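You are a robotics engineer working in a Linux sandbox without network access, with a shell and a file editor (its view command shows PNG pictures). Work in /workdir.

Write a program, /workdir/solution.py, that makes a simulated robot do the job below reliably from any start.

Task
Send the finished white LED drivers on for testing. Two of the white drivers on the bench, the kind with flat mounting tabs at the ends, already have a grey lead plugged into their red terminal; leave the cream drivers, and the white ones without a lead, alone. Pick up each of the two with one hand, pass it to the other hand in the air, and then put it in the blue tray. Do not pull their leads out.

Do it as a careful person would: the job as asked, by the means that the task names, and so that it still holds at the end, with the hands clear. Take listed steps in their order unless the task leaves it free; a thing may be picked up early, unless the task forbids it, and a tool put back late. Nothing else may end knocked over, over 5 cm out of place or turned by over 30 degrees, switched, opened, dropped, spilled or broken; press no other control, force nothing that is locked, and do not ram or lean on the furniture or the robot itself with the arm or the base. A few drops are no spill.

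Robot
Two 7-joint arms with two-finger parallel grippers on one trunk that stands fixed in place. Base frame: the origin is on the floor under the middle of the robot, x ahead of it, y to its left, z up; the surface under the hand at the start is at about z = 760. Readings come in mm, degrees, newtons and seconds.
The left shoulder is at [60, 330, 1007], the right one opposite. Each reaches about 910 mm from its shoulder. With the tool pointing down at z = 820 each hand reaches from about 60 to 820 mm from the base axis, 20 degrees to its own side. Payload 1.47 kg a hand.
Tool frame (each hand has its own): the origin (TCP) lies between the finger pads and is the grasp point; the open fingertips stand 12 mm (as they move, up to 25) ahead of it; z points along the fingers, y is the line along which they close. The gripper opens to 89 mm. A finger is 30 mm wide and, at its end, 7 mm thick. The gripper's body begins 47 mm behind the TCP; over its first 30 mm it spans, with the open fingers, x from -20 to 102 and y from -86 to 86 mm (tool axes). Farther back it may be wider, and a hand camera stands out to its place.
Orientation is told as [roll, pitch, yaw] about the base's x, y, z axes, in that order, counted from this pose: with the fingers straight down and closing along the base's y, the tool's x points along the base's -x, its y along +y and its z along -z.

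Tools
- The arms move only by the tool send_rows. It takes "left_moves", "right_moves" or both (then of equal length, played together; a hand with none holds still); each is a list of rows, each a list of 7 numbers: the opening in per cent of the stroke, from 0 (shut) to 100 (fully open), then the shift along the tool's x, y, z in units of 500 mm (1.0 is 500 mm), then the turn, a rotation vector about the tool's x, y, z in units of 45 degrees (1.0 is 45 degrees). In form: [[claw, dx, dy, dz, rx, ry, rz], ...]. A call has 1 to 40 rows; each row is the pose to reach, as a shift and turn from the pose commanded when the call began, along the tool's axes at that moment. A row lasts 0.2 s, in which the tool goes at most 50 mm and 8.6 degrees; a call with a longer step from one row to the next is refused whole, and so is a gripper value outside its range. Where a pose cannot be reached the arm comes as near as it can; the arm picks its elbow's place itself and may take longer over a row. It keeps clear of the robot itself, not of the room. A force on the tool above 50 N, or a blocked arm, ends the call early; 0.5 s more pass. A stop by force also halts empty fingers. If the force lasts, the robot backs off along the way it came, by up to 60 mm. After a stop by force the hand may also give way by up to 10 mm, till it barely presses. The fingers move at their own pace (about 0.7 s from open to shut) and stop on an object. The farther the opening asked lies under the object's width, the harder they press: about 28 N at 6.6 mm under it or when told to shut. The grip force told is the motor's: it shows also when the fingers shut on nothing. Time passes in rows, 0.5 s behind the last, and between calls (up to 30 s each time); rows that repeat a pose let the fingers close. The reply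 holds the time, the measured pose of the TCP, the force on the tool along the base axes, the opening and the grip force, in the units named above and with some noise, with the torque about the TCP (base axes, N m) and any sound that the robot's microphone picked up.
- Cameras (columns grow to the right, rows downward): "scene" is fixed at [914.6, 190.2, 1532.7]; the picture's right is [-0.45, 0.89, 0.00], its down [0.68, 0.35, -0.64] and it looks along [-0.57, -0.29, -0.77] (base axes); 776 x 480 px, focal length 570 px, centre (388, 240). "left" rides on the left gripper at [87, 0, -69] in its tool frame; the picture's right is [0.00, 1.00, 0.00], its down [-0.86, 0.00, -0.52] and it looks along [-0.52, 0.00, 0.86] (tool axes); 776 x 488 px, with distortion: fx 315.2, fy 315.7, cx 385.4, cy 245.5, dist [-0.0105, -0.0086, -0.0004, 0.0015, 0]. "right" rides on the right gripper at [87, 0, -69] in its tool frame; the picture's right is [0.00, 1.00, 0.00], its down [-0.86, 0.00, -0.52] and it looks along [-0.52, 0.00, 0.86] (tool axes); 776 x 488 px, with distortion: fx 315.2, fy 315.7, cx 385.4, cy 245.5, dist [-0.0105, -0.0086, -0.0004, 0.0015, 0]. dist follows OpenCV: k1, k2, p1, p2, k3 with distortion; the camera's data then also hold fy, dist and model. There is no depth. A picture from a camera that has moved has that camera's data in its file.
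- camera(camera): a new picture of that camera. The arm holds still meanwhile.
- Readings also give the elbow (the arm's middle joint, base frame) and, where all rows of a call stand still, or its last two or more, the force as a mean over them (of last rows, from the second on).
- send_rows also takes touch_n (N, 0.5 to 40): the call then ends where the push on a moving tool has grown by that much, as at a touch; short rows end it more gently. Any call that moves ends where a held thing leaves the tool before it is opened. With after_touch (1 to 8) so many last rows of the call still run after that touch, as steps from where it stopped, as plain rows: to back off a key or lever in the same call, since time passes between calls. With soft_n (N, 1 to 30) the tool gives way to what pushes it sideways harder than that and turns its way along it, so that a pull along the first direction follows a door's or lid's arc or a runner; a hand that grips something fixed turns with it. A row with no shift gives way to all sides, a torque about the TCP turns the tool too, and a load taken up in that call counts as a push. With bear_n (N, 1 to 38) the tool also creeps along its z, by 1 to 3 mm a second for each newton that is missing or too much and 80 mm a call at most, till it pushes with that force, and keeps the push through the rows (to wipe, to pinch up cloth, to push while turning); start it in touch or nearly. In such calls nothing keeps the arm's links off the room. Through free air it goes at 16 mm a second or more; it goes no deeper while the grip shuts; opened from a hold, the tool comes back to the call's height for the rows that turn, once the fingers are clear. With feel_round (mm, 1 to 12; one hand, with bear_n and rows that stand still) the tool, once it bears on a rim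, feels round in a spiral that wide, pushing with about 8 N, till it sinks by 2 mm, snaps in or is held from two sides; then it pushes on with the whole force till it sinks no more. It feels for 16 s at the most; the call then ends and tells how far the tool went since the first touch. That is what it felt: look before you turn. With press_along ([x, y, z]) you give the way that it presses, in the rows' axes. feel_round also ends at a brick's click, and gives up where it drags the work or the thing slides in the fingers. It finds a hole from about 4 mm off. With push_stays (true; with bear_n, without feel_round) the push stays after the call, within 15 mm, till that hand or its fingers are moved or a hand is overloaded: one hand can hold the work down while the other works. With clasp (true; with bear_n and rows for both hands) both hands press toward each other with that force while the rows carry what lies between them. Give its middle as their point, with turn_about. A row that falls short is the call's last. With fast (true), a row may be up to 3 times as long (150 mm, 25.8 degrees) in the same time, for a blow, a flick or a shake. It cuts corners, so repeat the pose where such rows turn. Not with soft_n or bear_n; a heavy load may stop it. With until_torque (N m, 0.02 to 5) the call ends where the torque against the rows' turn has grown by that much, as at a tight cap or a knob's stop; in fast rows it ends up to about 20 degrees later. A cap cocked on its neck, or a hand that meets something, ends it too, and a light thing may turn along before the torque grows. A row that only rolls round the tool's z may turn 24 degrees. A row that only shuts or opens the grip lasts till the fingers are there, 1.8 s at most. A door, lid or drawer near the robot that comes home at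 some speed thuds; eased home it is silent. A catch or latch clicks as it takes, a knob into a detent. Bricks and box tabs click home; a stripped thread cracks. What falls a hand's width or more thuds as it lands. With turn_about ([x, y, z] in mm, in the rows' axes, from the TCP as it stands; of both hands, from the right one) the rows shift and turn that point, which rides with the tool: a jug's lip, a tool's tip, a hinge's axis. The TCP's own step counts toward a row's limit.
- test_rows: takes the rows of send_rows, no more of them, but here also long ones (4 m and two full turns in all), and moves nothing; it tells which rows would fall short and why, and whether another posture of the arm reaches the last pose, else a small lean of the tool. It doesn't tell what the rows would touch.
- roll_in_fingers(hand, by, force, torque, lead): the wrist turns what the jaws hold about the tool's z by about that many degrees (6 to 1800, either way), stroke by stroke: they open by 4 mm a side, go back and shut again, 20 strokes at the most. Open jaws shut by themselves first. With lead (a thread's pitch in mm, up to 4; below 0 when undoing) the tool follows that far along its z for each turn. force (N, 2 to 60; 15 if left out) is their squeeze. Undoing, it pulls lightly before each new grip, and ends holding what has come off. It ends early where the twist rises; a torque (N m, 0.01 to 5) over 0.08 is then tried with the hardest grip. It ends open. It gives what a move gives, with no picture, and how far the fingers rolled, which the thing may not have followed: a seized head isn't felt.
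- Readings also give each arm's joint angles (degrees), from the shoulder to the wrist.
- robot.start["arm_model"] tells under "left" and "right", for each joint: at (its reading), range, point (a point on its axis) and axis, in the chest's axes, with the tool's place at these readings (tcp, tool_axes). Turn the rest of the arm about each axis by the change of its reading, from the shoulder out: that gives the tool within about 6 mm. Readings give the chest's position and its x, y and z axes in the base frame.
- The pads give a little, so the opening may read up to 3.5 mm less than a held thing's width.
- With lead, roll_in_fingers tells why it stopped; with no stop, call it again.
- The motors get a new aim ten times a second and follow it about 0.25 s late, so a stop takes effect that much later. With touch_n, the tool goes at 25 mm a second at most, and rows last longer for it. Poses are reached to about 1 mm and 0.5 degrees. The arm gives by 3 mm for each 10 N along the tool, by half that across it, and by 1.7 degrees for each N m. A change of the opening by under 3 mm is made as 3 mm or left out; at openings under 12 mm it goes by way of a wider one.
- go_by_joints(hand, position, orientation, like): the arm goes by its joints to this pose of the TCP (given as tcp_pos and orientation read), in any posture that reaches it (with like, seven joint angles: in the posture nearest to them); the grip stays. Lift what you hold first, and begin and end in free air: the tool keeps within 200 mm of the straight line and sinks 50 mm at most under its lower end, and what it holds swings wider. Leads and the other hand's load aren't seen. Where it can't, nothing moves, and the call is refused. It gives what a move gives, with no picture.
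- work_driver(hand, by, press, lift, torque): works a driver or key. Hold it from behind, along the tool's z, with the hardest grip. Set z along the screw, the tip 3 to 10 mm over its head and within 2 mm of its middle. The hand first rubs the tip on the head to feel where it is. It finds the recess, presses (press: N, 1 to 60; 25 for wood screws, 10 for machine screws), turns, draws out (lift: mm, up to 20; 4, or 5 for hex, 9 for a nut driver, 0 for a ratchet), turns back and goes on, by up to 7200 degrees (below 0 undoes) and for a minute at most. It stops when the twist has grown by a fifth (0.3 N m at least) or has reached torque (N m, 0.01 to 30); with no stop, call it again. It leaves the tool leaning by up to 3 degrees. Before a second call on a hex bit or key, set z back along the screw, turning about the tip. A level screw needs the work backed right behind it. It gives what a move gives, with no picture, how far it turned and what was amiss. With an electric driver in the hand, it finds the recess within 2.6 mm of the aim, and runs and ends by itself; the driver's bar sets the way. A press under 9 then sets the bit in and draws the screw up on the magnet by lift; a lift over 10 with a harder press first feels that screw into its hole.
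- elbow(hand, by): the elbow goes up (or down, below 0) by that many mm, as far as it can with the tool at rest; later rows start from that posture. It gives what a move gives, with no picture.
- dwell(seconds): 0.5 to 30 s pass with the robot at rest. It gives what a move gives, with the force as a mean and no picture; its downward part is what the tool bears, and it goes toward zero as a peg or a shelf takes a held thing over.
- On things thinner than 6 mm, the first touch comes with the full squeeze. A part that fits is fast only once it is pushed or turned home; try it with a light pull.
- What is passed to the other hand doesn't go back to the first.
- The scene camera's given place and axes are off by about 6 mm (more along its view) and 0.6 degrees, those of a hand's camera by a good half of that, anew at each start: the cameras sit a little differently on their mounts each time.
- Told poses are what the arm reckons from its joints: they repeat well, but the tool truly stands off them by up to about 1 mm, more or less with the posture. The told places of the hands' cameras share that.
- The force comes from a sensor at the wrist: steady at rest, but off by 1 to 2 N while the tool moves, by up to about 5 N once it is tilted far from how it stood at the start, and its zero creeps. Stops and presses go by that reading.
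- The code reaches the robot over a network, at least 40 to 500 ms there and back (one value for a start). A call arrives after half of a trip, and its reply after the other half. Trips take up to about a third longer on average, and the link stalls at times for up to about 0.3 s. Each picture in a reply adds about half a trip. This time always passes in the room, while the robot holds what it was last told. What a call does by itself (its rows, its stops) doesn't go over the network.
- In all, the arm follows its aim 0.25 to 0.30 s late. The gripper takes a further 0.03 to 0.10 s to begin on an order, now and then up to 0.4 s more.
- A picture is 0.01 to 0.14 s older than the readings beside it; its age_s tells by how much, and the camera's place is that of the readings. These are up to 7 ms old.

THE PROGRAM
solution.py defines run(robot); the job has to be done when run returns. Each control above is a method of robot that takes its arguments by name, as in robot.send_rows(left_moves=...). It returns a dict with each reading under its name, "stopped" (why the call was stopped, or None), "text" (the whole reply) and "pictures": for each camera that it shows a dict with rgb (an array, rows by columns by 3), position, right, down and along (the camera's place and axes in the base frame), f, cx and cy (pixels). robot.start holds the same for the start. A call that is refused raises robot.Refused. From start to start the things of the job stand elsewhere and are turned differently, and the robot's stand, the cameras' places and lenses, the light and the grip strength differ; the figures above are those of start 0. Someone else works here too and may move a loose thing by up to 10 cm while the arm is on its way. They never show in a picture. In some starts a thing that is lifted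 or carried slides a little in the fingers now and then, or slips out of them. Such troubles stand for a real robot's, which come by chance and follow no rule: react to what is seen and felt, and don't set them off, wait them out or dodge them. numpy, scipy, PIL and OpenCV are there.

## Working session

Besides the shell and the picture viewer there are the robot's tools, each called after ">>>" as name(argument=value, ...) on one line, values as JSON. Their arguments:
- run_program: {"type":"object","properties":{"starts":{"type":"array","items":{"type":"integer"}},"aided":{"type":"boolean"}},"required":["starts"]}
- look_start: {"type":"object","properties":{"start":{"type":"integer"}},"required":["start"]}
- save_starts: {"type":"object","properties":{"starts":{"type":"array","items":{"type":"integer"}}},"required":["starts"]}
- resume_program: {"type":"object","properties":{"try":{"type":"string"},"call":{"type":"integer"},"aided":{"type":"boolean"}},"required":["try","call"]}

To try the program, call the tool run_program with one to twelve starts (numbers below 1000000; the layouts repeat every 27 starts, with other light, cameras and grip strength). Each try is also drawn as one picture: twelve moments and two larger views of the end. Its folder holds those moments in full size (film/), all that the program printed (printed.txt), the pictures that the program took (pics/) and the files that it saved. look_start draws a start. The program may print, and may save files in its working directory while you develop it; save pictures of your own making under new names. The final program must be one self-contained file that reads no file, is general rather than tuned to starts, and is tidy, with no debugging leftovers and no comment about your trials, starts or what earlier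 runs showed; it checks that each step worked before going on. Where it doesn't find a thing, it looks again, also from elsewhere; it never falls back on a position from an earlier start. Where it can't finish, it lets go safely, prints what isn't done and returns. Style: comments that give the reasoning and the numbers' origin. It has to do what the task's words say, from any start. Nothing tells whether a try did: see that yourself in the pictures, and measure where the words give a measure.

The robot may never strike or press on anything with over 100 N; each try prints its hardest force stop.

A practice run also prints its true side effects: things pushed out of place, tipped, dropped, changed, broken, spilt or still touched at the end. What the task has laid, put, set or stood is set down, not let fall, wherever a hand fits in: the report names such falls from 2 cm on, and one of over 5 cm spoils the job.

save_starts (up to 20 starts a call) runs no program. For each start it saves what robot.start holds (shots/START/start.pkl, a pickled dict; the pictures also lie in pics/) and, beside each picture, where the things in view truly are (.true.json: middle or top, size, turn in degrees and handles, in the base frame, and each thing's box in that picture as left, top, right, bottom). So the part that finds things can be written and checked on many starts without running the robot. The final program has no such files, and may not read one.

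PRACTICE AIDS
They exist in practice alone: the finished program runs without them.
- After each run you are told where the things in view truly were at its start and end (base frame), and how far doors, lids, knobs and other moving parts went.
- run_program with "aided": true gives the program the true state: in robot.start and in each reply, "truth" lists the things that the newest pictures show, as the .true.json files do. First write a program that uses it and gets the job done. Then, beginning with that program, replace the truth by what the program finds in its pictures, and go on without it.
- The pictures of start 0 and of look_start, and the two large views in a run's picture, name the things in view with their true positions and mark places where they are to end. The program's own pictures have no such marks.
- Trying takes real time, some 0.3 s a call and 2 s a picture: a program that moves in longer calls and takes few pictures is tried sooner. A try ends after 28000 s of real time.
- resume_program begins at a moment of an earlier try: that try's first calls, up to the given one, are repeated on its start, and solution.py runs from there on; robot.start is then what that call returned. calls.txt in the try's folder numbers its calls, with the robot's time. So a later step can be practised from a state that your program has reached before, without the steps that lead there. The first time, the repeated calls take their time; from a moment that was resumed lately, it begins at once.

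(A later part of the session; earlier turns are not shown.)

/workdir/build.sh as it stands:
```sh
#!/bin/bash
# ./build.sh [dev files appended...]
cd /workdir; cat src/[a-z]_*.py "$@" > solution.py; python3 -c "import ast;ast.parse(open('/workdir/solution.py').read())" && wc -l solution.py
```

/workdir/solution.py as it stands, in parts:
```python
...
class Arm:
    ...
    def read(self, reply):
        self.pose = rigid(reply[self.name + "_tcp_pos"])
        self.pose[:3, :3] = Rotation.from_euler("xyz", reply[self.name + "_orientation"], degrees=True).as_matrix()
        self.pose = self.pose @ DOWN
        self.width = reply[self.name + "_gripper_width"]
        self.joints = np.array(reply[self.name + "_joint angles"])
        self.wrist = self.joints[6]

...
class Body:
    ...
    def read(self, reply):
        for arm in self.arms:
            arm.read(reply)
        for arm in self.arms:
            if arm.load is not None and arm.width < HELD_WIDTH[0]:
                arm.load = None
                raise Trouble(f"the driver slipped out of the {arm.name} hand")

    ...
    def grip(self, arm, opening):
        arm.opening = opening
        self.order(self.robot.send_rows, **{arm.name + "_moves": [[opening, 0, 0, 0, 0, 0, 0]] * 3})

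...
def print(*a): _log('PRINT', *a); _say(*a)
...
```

>>> run_program(starts=[3,7,11,14], aided=true)

```text
start 3: the program ran to its end; ended at 177 s after 98 calls; force stops 0; side effects: none; picture: runs/027_start3/film.png
truly, at the start (base frame, mm): wired flanged led driver middle [455.0, 127.0, 770.0], turned -137.0 degrees; tray wired top [497.0, -221.0, 763.0], turned -112.0 degrees; wired flanged led driver middle [532.0, 222.0, 770.0], turned 147.0 degrees; terminal release button middle [443.0, 153.0, 775.0], slid to -0.0 (shut 0.0, open 2.0); output lead middle [452.0, 166.0, 772.0], turned -137.0 degrees; lead cable middle [472.0, 195.0, 772.0], turned to 1.6 degrees (shut 0.0, open 75.0); lead plug middle [462.0, 86.0, 769.0], turned to -1.4 degrees (shut 0.0, open 75.0); lead plug middle [492.0, 144.0, 764.0], turned to -0.9 degrees (shut 0.0, open 75.0); lead cable middle [511.0, 105.0, 767.0], turned to -1.2 degrees (shut 0.0, open 75.0); lead cable middle [448.0, 74.0, 762.0], turned to -0.6 degrees (shut 0.0, open 75.0); lead plug middle [453.0, 64.0, 766.0], turned to -0.2 degrees (shut 0.0, open 75.0); lead cable middle [499.0, 90.0, 765.0], turned to -0.2 degrees (shut 0.0, open 75.0); output lead middle [486.0, 88.0, 762.0], turned -68.0 degrees; flanged led driver middle [555.0, 302.0, 833.0], turned 27.0 degrees; lead plug middle [482.0, 55.0, 768.0], turned to -0.5 degrees (shut 0.0, open 75.0); lead cable middle [523.0, 88.0, 768.0], turned to -1.0 degrees (shut 0.0, open 75.0)
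truly, at the end (base frame, mm): wired flanged led driver middle [506.0, -178.0, 774.0], turned 68.0 degrees; tray wired top [497.0, -221.0, 763.0], turned -112.0 degrees; wired flanged led driver middle [495.0, -267.0, 774.0], turned -113.0 degrees; flanged led driver middle [584.0, 335.0, 874.0], turned 30.0 degrees; terminal screwdriver middle [419.0, 489.0, 768.0], turned 60.0 degrees; flanged led driver middle [583.0, 337.0, 853.0], turned 30.0 degrees; flanged led driver middle [555.0, 302.0, 833.0], turned 27.0 degrees; flanged led driver middle [583.0, 336.0, 833.0], turned 30.0 degrees; flanged led driver middle [620.0, 350.0, 874.0], turned 30.0 degrees; flanged led driver middle [553.0, 305.0, 812.0], turned 28.0 degrees; led driver middle [516.0, 433.0, 770.0], turned -157.0 degrees; flanged led driver middle [618.0, 353.0, 853.0], turned 29.0 degrees; lead plug middle [420.0, -262.0, 772.0], turned to -1.2 degrees (shut 0.0, open 75.0); flanged led driver middle [582.0, 338.0, 812.0], turned 31.0 degrees; flanged led driver middle [554.0, 303.0, 791.0], turned 28.0 degrees; flanged led driver middle [616.0, 356.0, 833.0], turned 29.0 degrees
truly, parts that move: terminal release button slides from 0 (shut) to 2 (open) mm: -0 at the start, -0 to -0 on the way, -0 at the end; lead cable turns from 0 (shut) to 75 (open) degrees: 1.6 at the start, 1.5 to 1.6 on the way, 1.5 at the end; lead plug turns from 0 (shut) to 75 (open) degrees: -1.4 at the start, -1.4 to -1.4 on the way, -1.4 at the end; lead plug turns from 0 (shut) to 75 (open) degrees: -0.9 at the start, -0.9 to -0.9 on the way, -0.9 at the end; lead cable turns from 0 (shut) to 75 (open) degrees: -1.2 at the start, -1.2 to -1.2 on the way, -1.2 at the end; lead cable turns from 0 (shut) to 75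 (open) degrees: -0.6 at the start, -0.6 to -0.6 on the way, -0.6 at the end; lead plug turns from 0 (shut) to 75 (open) degrees: -0.2 at the start, -0.2 to -0.2 on the way, -0.2 at the end; lead cable turns from 0 (shut) to 75 (open) degrees: -0.2 at the start, -0.3 to -0.2 on the way, -0.3 at the end
Both drivers lie in the tray.

start 7: the program ran to its end; ended at 469 s after 210 calls; force stops 0; side effects: none; picture: runs/027_start7/film.png
truly, at the start (base frame, mm): wired flanged led driver middle [555.0, 127.0, 770.0], turned -137.0 degrees; tray wired top [583.0, -298.0, 763.0], turned 116.0 degrees; wired flanged led driver middle [632.0, 222.0, 770.0], turned 147.0 degrees; flanged led driver middle [684.0, 335.0, 874.0], turned 30.0 degrees; flanged led driver middle [655.0, 302.0, 833.0], turned 27.0 degrees; flanged led driver middle [683.0, 337.0, 853.0], turned 30.0 degrees; flanged led driver middle [653.0, 305.0, 812.0], turned 28.0 degrees; flanged led driver middle [720.0, 350.0, 874.0], turned 30.0 degrees; flanged led driver middle [683.0, 336.0, 833.0], turned 30.0 degrees; flanged led driver middle [718.0, 353.0, 853.0], turned 29.0 degrees; flanged led driver middle [654.0, 303.0, 791.0], turned 28.0 degrees; flanged led driver middle [682.0, 338.0, 812.0], turned 31.0 degrees; terminal release button middle [654.0, 240.0, 775.0], slid to -0.0 (shut 0.0, open 2.0); flanged led driver middle [716.0, 356.0, 833.0], turned 29.0 degrees; lead plug middle [601.0, 238.0, 766.0], turned to 0.4 degrees (shut 0.0, open 75.0); lead cable middle [572.0, 195.0, 772.0], turned to 1.6 degrees (shut 0.0, open 75.0)
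truly, at the end (base frame, mm): wired flanged led driver middle [557.0, -265.0, 774.0], turned 117.0 degrees; tray wired top [582.0, -303.0, 763.0], turned 116.0 degrees; wired flanged led driver middle [612.0, -337.0, 774.0], turned -64.0 degrees; terminal screwdriver middle [519.0, 489.0, 768.0], turned 60.0 degrees; lead plug middle [563.0, -386.0, 772.0], turned to -1.4 degrees (shut 0.0, open 75.0); lead cable middle [551.0, -334.0, 771.0], turned to -2.9 degrees (shut 0.0, open 75.0); output lead middle [542.0, -301.0, 773.0], turned 117.0 degrees; TO TEST tray middle [582.0, -303.0, 780.0], turned 116.0 degrees; flanged led driver middle [684.0, 335.0, 874.0], turned 30.0 degrees; flanged led driver middle [655.0, 302.0, 833.0], turned 27.0 degrees; flanged led driver middle [683.0, 337.0, 853.0], turned 30.0 degrees; flanged led driver middle [653.0, 305.0, 812.0], turned 28.0 degrees; flanged led driver middle [683.0, 336.0, 833.0], turned 30.0 degrees; lead cable middle [614.0, -272.0, 774.0], turned to -3.5 degrees (shut 0.0, open 75.0); terminal release button middle [632.0, -318.0, 770.0], slid to -0.0 (shut 0.0, open 2.0); output lead middle [629.0, -302.0, 775.0], turned -64.0 degrees
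truly, parts that move: terminal release button slides from 0 (shut) to 2 (open) mm: -0 at the start, -0 to -0 on the way, -0 at the end; lead plug turns from 0 (shut) to 75 (open) degrees: 0.4 at the start, -1.4 to 1.1 on the way, -1.4 at the end; lead cable turns from 0 (shut) to 75 (open) degrees: 1.6 at the start, -2.9 to 3.2 on the way, -2.9 at the end; lead cable turns from 0 (shut) to 75 (open) degrees: 1.6 at the start, 1.6 to 1.8 on the way, 1.8 at the end; lead plug turns from 0 (shut) to 75 (open) degrees: 0.4 at the start, 0.4 to 0.4 on the way, 0.4 at the end; lead plug turns from 0 (shut) to 75 (open) degrees: -0.9 at the start, -0.9 to 0.1 on the way, 0.1 at the end; lead plug turns from 0 (shut) to 75 (open) degrees: -1.4 at the start, -1.4 to -1.4 on the way, -1.4 at the end; lead cable turns from 0 (shut) to 75 (open) degrees: -1.2 at the start, -1.2 to -1.2 on the way, -1.2 at the end
Setback: the driver slipped out of the left hand.
Setback: the driver slipped out of the left hand.
Setback: the driver is not where it was.
Setback: the driver slipped out of the right hand.
Setback: something lies where the driver should go.
Both drivers lie in the tray.

start 11: the program ran to its end; ended at 223 s after 109 calls; force stops 0; side effects: none; picture: runs/027_start11/film.png
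truly, at the start (base frame, mm): wired flanged led driver middle [455.0, 177.0, 770.0], turned -137.0 degrees; tray wired top [456.0, -89.0, 763.0], turned 110.0 degrees; wired flanged led driver middle [532.0, 272.0, 770.0], turned 147.0 degrees; flanged led driver middle [584.0, 385.0, 874.0], turned 30.0 degrees; flanged led driver middle [555.0, 352.0, 833.0], turned 27.0 degrees; flanged led driver middle [583.0, 387.0, 853.0], turned 30.0 degrees; flanged led driver middle [620.0, 400.0, 874.0], turned 30.0 degrees; flanged led driver middle [553.0, 355.0, 812.0], turned 28.0 degrees; flanged led driver middle [583.0, 386.0, 833.0], turned 30.0 degrees; flanged led driver middle [618.0, 403.0, 853.0], turned 29.0 degrees; flanged led driver middle [554.0, 353.0, 791.0], turned 28.0 degrees; flanged led driver middle [582.0, 388.0, 812.0], turned 31.0 degrees; lead cable middle [472.0, 245.0, 772.0], turned to 1.6 degrees (shut 0.0, open 75.0); TO TEST tray middle [456.0, -89.0, 780.0], turned 110.0 degrees; flanged led driver middle [616.0, 406.0, 833.0], turned 29.0 degrees; lead plug middle [501.0, 288.0, 766.0], turned to 0.4 degrees (shut 0.0, open 75.0)
truly, at the end (base frame, mm): wired flanged led driver middle [431.0, -49.0, 774.0], turned 111.0 degrees; tray wired top [458.0, -88.0, 763.0], turned 110.0 degrees; wired flanged led driver middle [485.0, -127.0, 774.0], turned -70.0 degrees; flanged led driver middle [584.0, 385.0, 874.0], turned 30.0 degrees; flanged led driver middle [555.0, 352.0, 833.0], turned 27.0 degrees; flanged led driver middle [583.0, 387.0, 853.0], turned 30.0 degrees; flanged led driver middle [553.0, 355.0, 812.0], turned 28.0 degrees; flanged led driver middle [583.0, 386.0, 833.0], turned 30.0 degrees; flanged led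 driver middle [620.0, 400.0, 874.0], turned 30.0 degrees; terminal screwdriver middle [419.0, 539.0, 768.0], turned 60.0 degrees; flanged led driver middle [582.0, 388.0, 812.0], turned 31.0 degrees; flanged led driver middle [618.0, 403.0, 853.0], turned 29.0 degrees; flanged led driver middle [554.0, 353.0, 791.0], turned 28.0 degrees; led driver middle [516.0, 483.0, 770.0], turned -157.0 degrees; flanged led driver middle [616.0, 406.0, 833.0], turned 29.0 degrees; flanged led driver middle [583.0, 386.0, 791.0], turned 30.0 degrees
truly, parts that move: lead cable turns from 0 (shut) to 75 (open) degrees: 1.6 at the start, -3.3 to 3 on the way, -3.3 at the end; lead plug turns from 0 (shut) to 75 (open) degrees: 0.4 at the start, -1.3 to 1 on the way, -1.3 at the end; lead plug turns from 0 (shut) to 75 (open) degrees: -0.9 at the start, -0.9 to -0.9 on the way, -0.9 at the end; lead cable turns from 0 (shut) to 75 (open) degrees: -1.2 at the start, -1.2 to -1.2 on the way, -1.2 at the end; lead cable turns from 0 (shut) to 75 (open) degrees: 1.6 at the start, 1.6 to 1.6 on the way, 1.6 at the end; lead plug turns from 0 (shut) to 75 (open) degrees: -0.9 at the start, -0.9 to -0.9 on the way, -0.9 at the end; lead cable turns from 0 (shut) to 75 (open) degrees: -1.2 at the start, -1.2 to -1.2 on the way, -1.2 at the end; terminal release button slides from 0 (shut) to 2 (open) mm: -0 at the start, -0 to -0 on the way, -0 at the end
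Setback: the driver is not where it was.
Both drivers lie in the tray.

start 14: the program ran to its end; ended at 210 s after 97 calls; force stops 0; side effects: none; picture: runs/027_start14/film.png
truly, at the start (base frame, mm): wired flanged led driver middle [505.0, 77.0, 770.0], turned -137.0 degrees; tray wired top [508.0, -193.0, 763.0], turned 151.0 degrees; wired flanged led driver middle [582.0, 172.0, 770.0], turned 147.0 degrees; TO TEST tray middle [508.0, -193.0, 780.0], turned 151.0 degrees; terminal release button middle [493.0, 103.0, 775.0], slid to -0.0 (shut 0.0, open 2.0); output lead middle [502.0, 116.0, 772.0], turned -137.0 degrees; lead cable middle [522.0, 145.0, 772.0], turned to 1.6 degrees (shut 0.0, open 75.0); lead plug middle [542.0, 94.0, 764.0], turned to -0.9 degrees (shut 0.0, open 75.0); lead plug middle [512.0, 36.0, 769.0], turned to -1.4 degrees (shut 0.0, open 75.0); flanged led driver middle [605.0, 252.0, 833.0], turned 27.0 degrees; lead plug middle [551.0, 188.0, 766.0], turned to 0.4 degrees (shut 0.0, open 75.0); lead cable middle [498.0, 24.0, 762.0], turned to -0.6 degrees (shut 0.0, open 75.0); lead plug middle [503.0, 14.0, 766.0], turned to -0.2 degrees (shut 0.0, open 75.0); lead plug middle [451.0, 1.0, 764.0], turned to -0.7 degrees (shut 0.0, open 75.0); output lead middle [536.0, 38.0, 762.0], turned -68.0 degrees; lead cable middle [561.0, 55.0, 767.0], turned to -1.2 degrees (shut 0.0, open 75.0)
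truly, at the end (base frame, mm): wired flanged led driver middle [464.0, -175.0, 774.0], turned 152.0 degrees; tray wired top [508.0, -193.0, 763.0], turned 151.0 degrees; wired flanged led driver middle [551.0, -205.0, 774.0], turned -30.0 degrees; terminal screwdriver middle [469.0, 439.0, 768.0], turned 60.0 degrees; led driver middle [566.0, 383.0, 770.0], turned -157.0 degrees; flanged led driver middle [634.0, 285.0, 874.0], turned 30.0 degrees; flanged led driver middle [633.0, 287.0, 853.0], turned 30.0 degrees; lead plug middle [538.0, -271.0, 772.0], turned to -1.5 degrees (shut 0.0, open 75.0); lead cable middle [498.0, -236.0, 771.0], turned to -3.1 degrees (shut 0.0, open 75.0); output lead middle [472.0, -213.0, 773.0], turned 152.0 degrees; flanged led driver middle [605.0, 252.0, 833.0], turned 27.0 degrees; flanged led driver middle [633.0, 286.0, 833.0], turned 30.0 degrees; flanged led driver middle [603.0, 255.0, 812.0], turned 28.0 degrees; flanged led driver middle [670.0, 300.0, 874.0], turned 30.0 degrees; flanged led driver middle [632.0, 288.0, 812.0], turned 31.0 degrees; flanged led driver middle [668.0, 303.0, 853.0], turned 29.0 degrees
truly, parts that move: terminal release button slides from 0 (shut) to 2 (open) mm: -0 at the start, -0 to -0 on the way, -0 at the end; lead cable turns from 0 (shut) to 75 (open) degrees: 1.6 at the start, 1.5 to 1.6 on the way, 1.5 at the end; lead plug turns from 0 (shut) to 75 (open) degrees: -0.9 at the start, -0.9 to -0.9 on the way, -0.9 at the end; lead plug turns from 0 (shut) to 75 (open) degrees: -1.4 at the start, -1.4 to -1.4 on the way, -1.4 at the end; lead plug turns from 0 (shut) to 75 (open) degrees: 0.4 at the start, 0.4 to 0.4 on the way, 0.4 at the end; lead cable turns from 0 (shut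) to 75 (open) degrees: -0.6 at the start, -0.6 to -0.6 on the way, -0.6 at the end; lead plug turns from 0 (shut) to 75 (open) degrees: -0.2 at the start, -0.2 to -0.2 on the way, -0.2 at the end; lead plug turns from 0 (shut) to 75 (open) degrees: -0.7 at the start, -0.7 to -0.6 on the way, -0.6 at the end
Both drivers lie in the tray.
```

```bash
cd /workdir; for s in 7 11; do echo == $s; python3 dev/ev.py 027_start$s; done
```

```text
== 7

SHIFT driver [554.0, 126.5, 771.8] -> [594.5, 185.6, 771.8] 
SHIFT driver [630.9, 221.3, 770.5] -> [576.8, 266.3, 770.5] 
SHIFT tray [494.5, -308.9, 760.0] 08_l:Lt6m86l17e4 08_l:Lt8m83l2e5 09_l:Lt3m9l17e2 10_l:Lt2m85l24e1 #25gripw35.7 
#28 driver slipped out of the left hand. 13_r:Lt2m91l08e3 13_r:Lt4m9l12e2 13_r:Lt15m77l1e8 13_r:Lt2m91l08e2 13_r:Lt7m73l09e7 14_l:Lt3m9l18e3 15_l:Lt4m87l2e2 #50touch 16_l:Lt4m9l18e3 #54slide #55touch #56slide 17_l:Lt3m91l18e3 18_l:Lt4m86l18e2 #65gripw35.7 
#66 driver slipped out of the left hand. 21_l:Lt2m89l12e2 21_l:Lt6m88l17e3 21_l:Lt5m92l08e4 21_l:Lt6m9l09e5 21_l:Lt2m87l17e2 22_l:Lt3m9l17e3 23_l:Lt3m87l18e3 #83gripw35.7 #90hand_over #91hand_over #103set_down 28_r:Pt1m93l33e5 
#114 driver is not where it was. 39_r:Lt10m79l08e9 39_r:Pt4m91l34e3 39_r:Lt7m91l16e5 39_r:Pt5m89l22e1 39_r:Lt8m88l13e6 39_r:Pt14m85l3e6 40_r:Lt3m89l16e2 41_r:Lt2m88l1e1 #140gripw35.7 
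#141 driver slipped out of the right hand. 44_r:Lt3m91l12e2 44_r:Pt5m89l26e1 44_r:Lt3m89l15e2 44_r:Pt2m92l17e5 44_r:Lt3m9l12e2 44_r:Pt5m86l35e3 45_r:Lt2m88l17e2 46_r:Lt2m87l12e2 #158gripw35.7 
#165 Setback: something lies where the driver should go. #174set_down 49_l:Lt4m91l21e3 50_l:Lt2m88l27e2 #185gripw35.7 #192hand_over #193hand_over #203set_down 54_r:Pt3m91l5e3 54_r:Pt2m92l34e5 
#210 Both drivers lie in the tray.
== 11

SHIFT driver [455.6, 178.7, 774.9] -> [484.1, 274.0, 774.9] 
SHIFT driver [531.5, 272.9, 771.2] -> [437.5, 264.3, 771.2] 
SHIFT tray [477.8, -158.6, 760.0] 08_l:Lt5m93l0e3 08_l:Lt2m86l16e1 09_l:Lt3m91l16e2 10_l:Lt3m87l16e2 #23touch 11_l:Lt3m91l15e2 #27slide #28touch #29slide 12_l:Lt3m91l15e2 13_l:Lt2m88l16e2 #38gripw35.6 #45hand_over #46hand_over #58set_down 18_r:Pt4m89l45e2 20_l:Lt4m92l0e3 
#69 driver is not where it was. 23_l:Lt7m93l0e5 23_l:Lt4m92l09e3 23_l:Lt4m87l07e3 24_l:Lt3m91l2e2 25_l:Lt1m83l16e2 #84gripw35.6 #91hand_over #92hand_over #103set_down 29_r:Pt5m87l6e2 29_r:Pt0m91l44e5 
#109 Both drivers lie in the tray.
```

View /workdir/runs/027_start7/film.png

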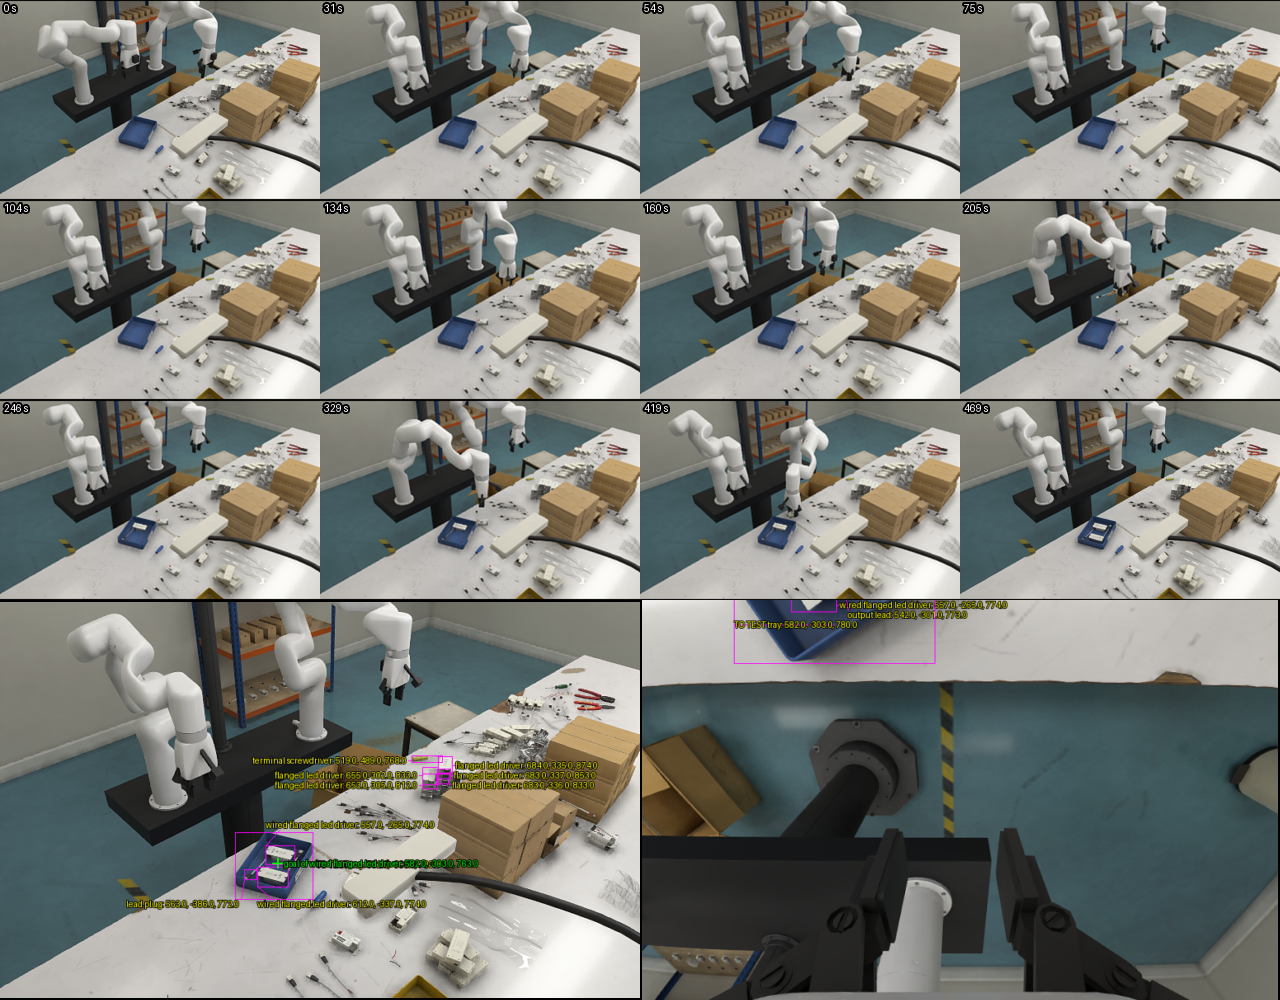

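```bash
cd /workdir; awk '/^#9[4-9] |^#1[0-7][0-9] /{p=1} /^#176 /{p=0} p' runs/027_start7/log.txt | sed -e 's/ J\[[^]]*\]//g' | cut -c1-170 | grep -v 'survey' | head -120
```

```text
#94 t=207.1 send place>view_tray r[549,-295.4,950.6][0,0,117] w36.8 F[-0,-0,-0] 
#95 pic 25_r place>view_tray
     tray ([582.3, -302.2], 116.3)
#96 t=208.4 send place>view_tray r[582.5,-302.1,949.8][0,0,116] w36.8 F[-0,-0,-0] 
#97 pic 26_r place>view_tray
     tray ([581.7, -302.6], 116.2)
     load ([-24.6, 0.3, 18.8], [0.0, 3.0, 0.0])
#98 t=212.3 send place r[580.7,-252.7,851][0,-4,-154] w36.8 F[-0,-0,-0] 
#99 pic 27_r place
     tray ([582.6, -303.8], 116.3)
#100 t=213.4 send place>set_down r[578.5,-255,850.6][0,-4,-154] w36.8 F[-0,-0,-0] 
#101 t=215.6 send place>set_down r[578,-255.7,815.8][-0,-4,-154] w36.8 F[-0,-0,-0] 
#102 t=217.4 send place>set_down r[578.2,-255.4,794.5][-0,-4,-154] w36.8 F[-0,-0,-0] ose now lies on the row's line, as far along as the tool got
#103 t=218.8 send place>set_down>grip r[578.2,-255.3,794.6][-0,-4,-154] w44.7 F[-0,-0,-0] 
#104 t=220.0 send place>set_down r[580.5,-253.7,842.9][-0,-4,-154] w44.7 F[-0,-0,-0] 
#105 t=221.6 send place>view_tray>rise r[580.6,-253.6,950.3][-0,-4,-154] w44.7 F[-0,-0,-0] 
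#106 t=222.8 send place>view_tray r[582.8,-303.3,949.2][0,0,-154] w44.7 F[0,0,-0] 
#107 pic 28_r place>view_tray
     tray ([582.0, -303.3], 116.2)
     seen PLATE [554.6, -265.8, 770.2] hd -153 tilt 1 m 0.93 lead 0.33 err [-2.4, -0.8, -3.8]
#108 t=225.4 send pick>park r[399.6,-401.4,999.5][0,0,-180] w44.7 F[0,-0,-0] 
#109 t=230.0 send pick>hover l[584.5,273.3,949.8][0,0,44] w44.7 F[-0,0,0] 
#110 t=233.0 send pick>hover l[585,273.8,895.6][-0,-0,44] w44.7 F[-0,-0,0] 
#111 pic 29_l pick>hover>look_again
#112 t=236.5 send pick>hover>look_again l[584.9,274.3,980.5][-0,-0,44] w44.7 F[-0,-0,0] 
#113 t=239.7 send pick>hover>look_again l[585,273.3,979.3][-0,0,134] w44.7 F[-1,-0,0] 
#114 pic 30_l pick>hover>look_again
PRINT Setback: the driver is not where it was.
#115 t=245.7 send draw_back>park l[399.3,399.7,999][0,-0,-180] w44.7 F[-0,-0,0] 
     tray None
     seen PLATE [651.3, 299.3, 820.6] hd 118 tilt 11 m 0.88 lead 0.0 err [39.3, 432.3, 50.6]
     seen PLATE [695.4, 323.4, 781.0] hd 122 tilt 35 m 0.62 lead 0.01 err [83.4, 456.4, 11.0]
     tray ([583.4, -302.8], 116.3)
     seen LABEL [606.8, -133.3, 776.9] hd -134 tilt 10 m 0.79 lead 0.08 err [-5.2, -0.3, 6.9]
     seen PLATE [559.8, -266.0, 772.2] hd -154 tilt 4 m 0.91 lead 0.34 err [2.8, -1.0, -1.8]
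     seen LABEL [611.0, -131.9, 775.1] hd -130 tilt 7 m 0.91 lead 0.16 err [-1.0, 1.1, 5.1]
     seen PLATE [558.4, -265.1, 773.7] hd -150 tilt 5 m 0.89 lead 0.22 err [1.4, -0.1, -0.3]
     seen LABEL [610.6, -134.9, 775.2] hd -131 tilt 8 m 0.88 lead 0.13 err [-1.4, -1.9, 5.2]
     seen PLATE [558.1, -262.0, 778.5] hd -152 tilt 14 m 0.85 lead 0.3 err [1.1, 3.0, 4.5]
#132 t=312.0 send pick>park l[399.4,399.7,1000.9][-0,0,-180] w88.8 F[-0,-0,0] 
#133 t=314.6 send pick>hover r[602.3,-140.8,950.4][0,-0,-130] w44.7 F[-0,-0,-0] 
#134 t=317.4 send pick>hover r[602.4,-141.5,898.2][0,-0,-130] w44.7 F[-0,0,-0] 
#135 pic 40_r pick>hover>look_again
     seen LABEL [612.0, -133.8, 771.8] hd -131 tilt 3 m 0.89 lead 0.16 err [0.0, -0.8, 1.8]
#136 t=321.1 send pick>take r[604.2,-141,832.6][0,-0,-130] w44.7 F[-0,0,-0] 
#137 pic 41_r pick>take
     seen LABEL [611.7, -134.2, 770.6] hd -131 tilt 2 m 0.88 lead 0.1 err [-0.3, -1.2, 0.6]
#138 t=322.9 send pick>take r[604.6,-142.4,815.2][-0,0,-132] w44.7 F[-0,-0,0] 
#139 t=324.9 send pick>take r[604.4,-142.4,785.1][0,-0,-131] w44.7 F[-0,0,0] 
#140 t=326.3 send pick>take>grip r[604.7,-142,785.9][0,-0,-131] w35.7 F[-1,-0,2] 
#141 t=328.1 send pick>rise r[604,-142,926.5][0,0,-131] w30.9 F[-0,-0,-0] ng left the tool; the commanded pose is now the measured one
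PRINT Setback: the driver slipped out of the right hand.
#142 t=329.4 send draw_back>grip r[604,-142,926.4][0,0,-131] w44.7 F[-0,0,-0] 
#143 t=330.8 send draw_back r[604.1,-141.6,1006.6][0,0,-131] w44.7 F[-0,0,-0] 
#144 t=333.6 send draw_back>park r[399.5,-399.5,999.7][0,0,180] w44.7 F[-0,-0,0] 
     tray ([583.8, -302.9], 116.1)
     seen LABEL [614.2, -136.2, 771.6] hd -132 tilt 3 m 0.91 lead 0.12 err [0.2, -0.2, 1.6]
     seen PLATE [557.7, -265.0, 773.2] hd -152 tilt 5 m 0.89 lead 0.26 err [0.7, 0.0, -0.8]
     seen LABEL [613.9, -137.4, 771.8] hd -131 tilt 3 m 0.89 lead 0.15 err [-0.1, -1.4, 1.8]
     seen LABEL [900.0, -346.7, 771.4] hd -173 tilt 3 m 0.74 lead 0.0 err [343.0, -81.7, -2.6]
     seen PLATE [558.2, -269.0, 770.7] hd -152 tilt 2 m 0.92 lead 0.17 err [1.2, -4.0, -3.3]
     seen LABEL [613.7, -136.4, 771.5] hd -132 tilt 3 m 0.9 lead 0.12 err [-0.3, -0.4, 1.5]
     seen PLATE [560.2, -265.7, 772.9] hd -150 tilt 5 m 0.86 lead 0.35 err [3.2, -0.7, -1.1]
#151 t=356.8 send pick>hover r[605.9,-143.8,949.7][0,0,-132] w44.7 F[-0,0,-0] 
#152 t=359.8 send pick>hover r[606.1,-144.7,895.6][-0,0,-132] w44.7 F[-1,0,0] 
#153 pic 45_r pick>hover>look_again
     seen LABEL [613.4, -137.6, 771.2] hd -131 tilt 2 m 0.88 lead 0.17 err [-0.6, -1.6, 1.2]
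#154 t=363.4 send pick>take r[606.9,-145.7,832.3][-0,0,-130] w44.7 F[-0,0,-0] 
#155 pic 46_r pick>take
     seen LABEL [613.7, -138.0, 770.1] hd -131 tilt 2 m 0.87 lead 0.12 err [-0.3, -2.0, 0.1]
#156 t=365.1 send pick>take r[606.1,-146.2,815.6][-0,0,-131] w44.7 F[-0,-0,0] 
#157 t=367.1 send pick>take r[606.4,-146.2,784.7][-0,0,-131] w44.7 F[-1,0,0] 
#158 t=368.5 send pick>take>grip r[606.1,-146.3,785.5][-0,0,-131] w35.7 F[-0,0,1] 
#159 t=370.3 send pick>rise r[605.8,-146,948.9][0,0,-131] w35.7 F[-0,0,-1] 
#160 t=372.4 send put_aside r[593,0.4,980.1][0,0,180] w35.7 F[-0,0,-0] 
#161 pic 47_r put_aside
     load ([12.7, 0.0, 14.7], [0.0, -1.0, 0.0])
#162 t=376.2 send put_aside r[512.3,-117.2,949.9][0,1,90] w35.7 F[-1,-0,-1] 
#163 t=377.6 send put_aside>set_down r[512.4,-117.4,845][-0,1,90] w35.7 F[-0,-0,-0] 
#164 t=379.8 send put_aside>set_down r[512.8,-117.1,810.5][-0,1,90] w35.7 F[-1,-0,-0] 
#165 t=381.2 send put_aside>set_down r[512.7,-117,797][-0,1,90] w35.7 F[-0,-0,-0] ose now lies on the row's line, as far along as the tool got
PRINT Setback: something lies where the driver should go.
#166 t=383.0 send draw_back>park>rise r[512.5,-116.7,950.4][-0,1,90] w35.7 F[-0,0,-1] 
#167 t=386.4 send draw_back>park r[593.1,-119.8,978.7][0,-0,-180] w35.7 F[-1,-0,-0] 
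#168 t=388.0 send put_aside r[592.2,0.7,980.8][-0,-0,-180] w35.7 F[-0,-0,-1] 
#169 pic 48_r put_aside
     load ([12.2, 0.0, 23.9], [0.0, -8.0, 0.0])
#170 t=391.9 send put_aside r[512.5,-114.6,950][0,8,90] w35.7 F[-1,0,-1] 
#171 t=393.3 send put_aside>set_down r[512.5,-113.9,851.9][-0,8,90] w35.7 F[-0,-0,-1] 
#172 t=395.5 send put_aside>set_down r[512.1,-115,817.5][-0,8,90] w35.7 F[-1,-0,-0] 
#173 t=397.1 send put_aside>set_down r[512.8,-114.7,799.8][0,8,90] w35.7 F[-0,-0,-0] ose now lies on the row's line, as far along as the tool got
#174 t=398.3 send put_aside>set_down>grip r[512.8,-114.6,799.9][0,8,90] w44.7 F[-0,0,-0] 
#175 t=399.5 send put_aside>set_down r[513,-108.2,847.5][0,8,90] w44.7 F[-0,-0,0] 
#177 t=404.3 send pick>park r[399.5,-400.1,998.4][-0,-0,180] w44.7 F[-1,-0,0] 
#178 t=408.3 send pick>hover l[512.9,-119.3,949.4][0,0,90] w44.3 F[-1,1,0] 
#179 t=411.0 send pick>hover l[512,-118.8,902.1][0,0,90] w44.3 F[-0,-0,0] 
#180 pic 49_l pick>hover>look_again
     seen LABEL [511.5, -131.5, 772.3] hd 90 tilt 4 m 0.91 lead 0.21 err [-1.5, -0.5, 2.3]
#181 t=414.8 send pick>take l[511.8,-120.7,832.9][-0,-0,90] w44.3 F[-0,-0,-0] 
#182 pic 50_l pick>take
     seen LABEL [511.2, -131.2, 770.6] hd 90 tilt 2 m 0.88 lead 0.27 err [-1.8, -0.2, 0.6]
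#183 t=416.6 send pick>take l[512.1,-120.5,815.4][0,0,90] w44.3 F[-0,-0,0] 
#184 t=418.7 send pick>take l[511.7,-120.8,785][-0,-0,90] w44.3 F[-0,-0,0] 
#185 t=420.2 send pick>take>grip l[511.3,-120.2,785.5][-0,-0,90] w35.7 F[-0,-1,1] 
#186 t=422.0 send pick>rise l[511.7,-119.8,949.9][-0,-0,90] w35.7 F[-1,-0,-1] 
#187 t=425.4 send hand_over l[592.6,0.1,979.6][-0,-0,-180] w35.7 F[-1,-0,-0] r[592.5,-309.8,980.7][-0,0,180] w54.8 F[-1,-0,0] 
#188 t=428.8 send hand_over l[592.8,-60,979.8][90,0,180] w35.7 F[-0,0,0] r[625.2,-159.8,979.7][-90,0,-180] w54.8 F[0,0,1] 
#189 pic 51_l hand_over
     load ([9.3, 0.0, 16.7], [0.0, -2.0, 0.0])
#190 t=430.4 send hand_over r[626,-122.5,980.4][-90,0,-180] w54.8 F[0,0,1] 
#191 t=432.4 send hand_over r[626,-91.6,979.5][-90,0,180] w54.8 F[0,-0,1] 
#192 t=434.4 send hand_over>grip r[626,-91.8,979.9][-90,0,180] w36.3 F[-0,-0,1] 
#193 t=435.8 send hand_over>grip l[592.9,-59.8,979.9][90,0,180] w54.8 F[-0,0,1] 
#194 t=437.2 send hand_over l[592.7,39.8,979.3][90,0,180] w54.8 F[-1,0,1] 
#195 t=440.6 send hand_over l[400.1,400.2,999][0,0,-180] w54.8 F[-0,-0,-0] r[592,-120.2,980.1][-0,0,180] w36.3 F[-0,-0,-0] 
#196 t=445.6 send place>view_tray r[583.4,-303.4,950.5][0,0,26] w36.3 F[-0,-0,0] 
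#197 pic 52_r place>view_tray
     tray ([581.8, -302.5], 116.5)
     load ([-26.1, -0.0, 17.3], [0.0, -0.0, 0.0])
#198 t=447.8 send place r[592.6,-347.8,850.9][0,0,26] w36.3 F[-1,-0,0] 
```

```bash
cd /workdir; cp -r src dev/src_v3; python3 - <<'EOF'
import re
p='src/a_geo.py'; s=open(p).read()
doc='''"""Sends the two wired white LED drivers on for testing: pick up, pass in the air, lay in the blue tray.

The hands' cameras do all the looking, since the lamp and the cartons hide part of the bench from
the fixed one. A driver is known by the outline and print of its faces, and a wired one by the
cable that leaves its red terminal. The hand on the drivers' side picks each one up by the lead's
end; the other takes it from the opposite face and lowers it into the tray till it bears. Every
step is checked by sight, grip width or touch, and what has slipped or been moved is sought again.
"""
'''
if not s.startswith('"""'): s=doc+s
open(p,'w').write(s)
# exactly two blank lines before each section rule, one newline at each end
import glob
for i,p in enumerate(sorted(glob.glob('src/[a-z]_*.py'))):
    s=open(p).read().strip('\n')+'\n'
    open(p,'w').write(('\n\n' if i else '')+s)
EOF
./build.sh; python3 -m pyflakes solution.py 2>&1 | head; python3 -m pycodestyle --max-line-length=120 solution.py 2>&1 | head; awk 'length>120{print FILENAME": "FNR": "length}' solution.py; grep -n -i -E 'trial|start [0-9]|run [0-9]|debug|open\(|pickle|truth' solution.py
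python3 - <<'EOF'
import ast,re,collections
s=open('/workdir/solution.py').read(); t=ast.parse(s)
names=[n.name for n in ast.walk(t) if isinstance(n,(ast.FunctionDef,ast.ClassDef))]+[x.id for n in ast.walk(t) if isinstance(n,ast.Assign) for tt in n.targets for x in ast.walk(tt) if isinstance(x,ast.Name)]+[x.attr for n in ast.walk(t) if isinstance(n,ast.Assign) for tt in n.targets for x in ast.walk(tt) if isinstance(x,ast.Attribute)]+[a.asname or a.name for n in ast.walk(t) if isinstance(n,(ast.Import,ast.ImportFrom)) for a in n.names]
print('used once:',[n for n in sorted(set(names)) if len(re.findall(r'\b'+n+r'\b',s))<2])
EOF
```

```text
1183 solution.py
python3.13: No module named pyflakes
python3.13: No module named pycodestyle
used once: ['run']
```

View /workdir/start0/pics/000_scene.png

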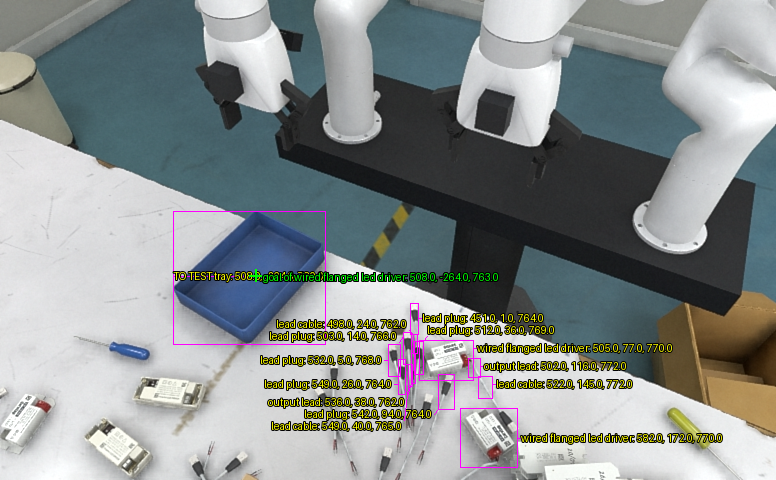

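```bash
cd /workdir; python3 - <<'EOF'
p='src/a_geo.py'; s=open(p).read()
a=s.index("The hands' cameras"); b=s.index('"""\nimport')
s=s[:a]+'''The hands' cameras do all the looking: the fixed one shows only part of the bench, and too coarsely
for a grip. A driver is known by the outline and print of its faces, and a wired one by the cable
that leaves its red terminal. The hand on the drivers' side picks each one up by the lead's end;
the other takes it from the opposite face and lowers it into the tray till it bears. Every step is
checked by sight, grip width or touch, and what has slipped or been moved is sought again.
'''+s[b:]
open(p,'w').write(s)
EOF
./build.sh; head -20 solution.py; md5sum solution.py
```

```text
1183 solution.py
"""Sends the two wired white LED drivers on for testing: pick up, pass in the air, lay in the blue tray.

The hands' cameras do all the looking: the fixed one shows only part of the bench, and too coarsely
for a grip. A driver is known by the outline and print of its faces, and a wired one by the cable
that leaves its red terminal. The hand on the drivers' side picks each one up by the lead's end;
the other takes it from the opposite face and lowers it into the tray till it bears. Every step is
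checked by sight, grip width or touch, and what has slipped or been moved is sought again.
"""
import contextlib
import itertools

import cv2
import numpy as np
from scipy.optimize import least_squares, minimize
from scipy.spatial.transform import Rotation

BENCH = 760.0  # height of the bench top, from the robot's description

# ------------------------------------------------------------------ geometry
# Poses are 4 x 4 matrices in the base frame; lengths are mm and angles degrees.
de0ac90b74d1fc33b58350dc54ea614f  solution.py
```

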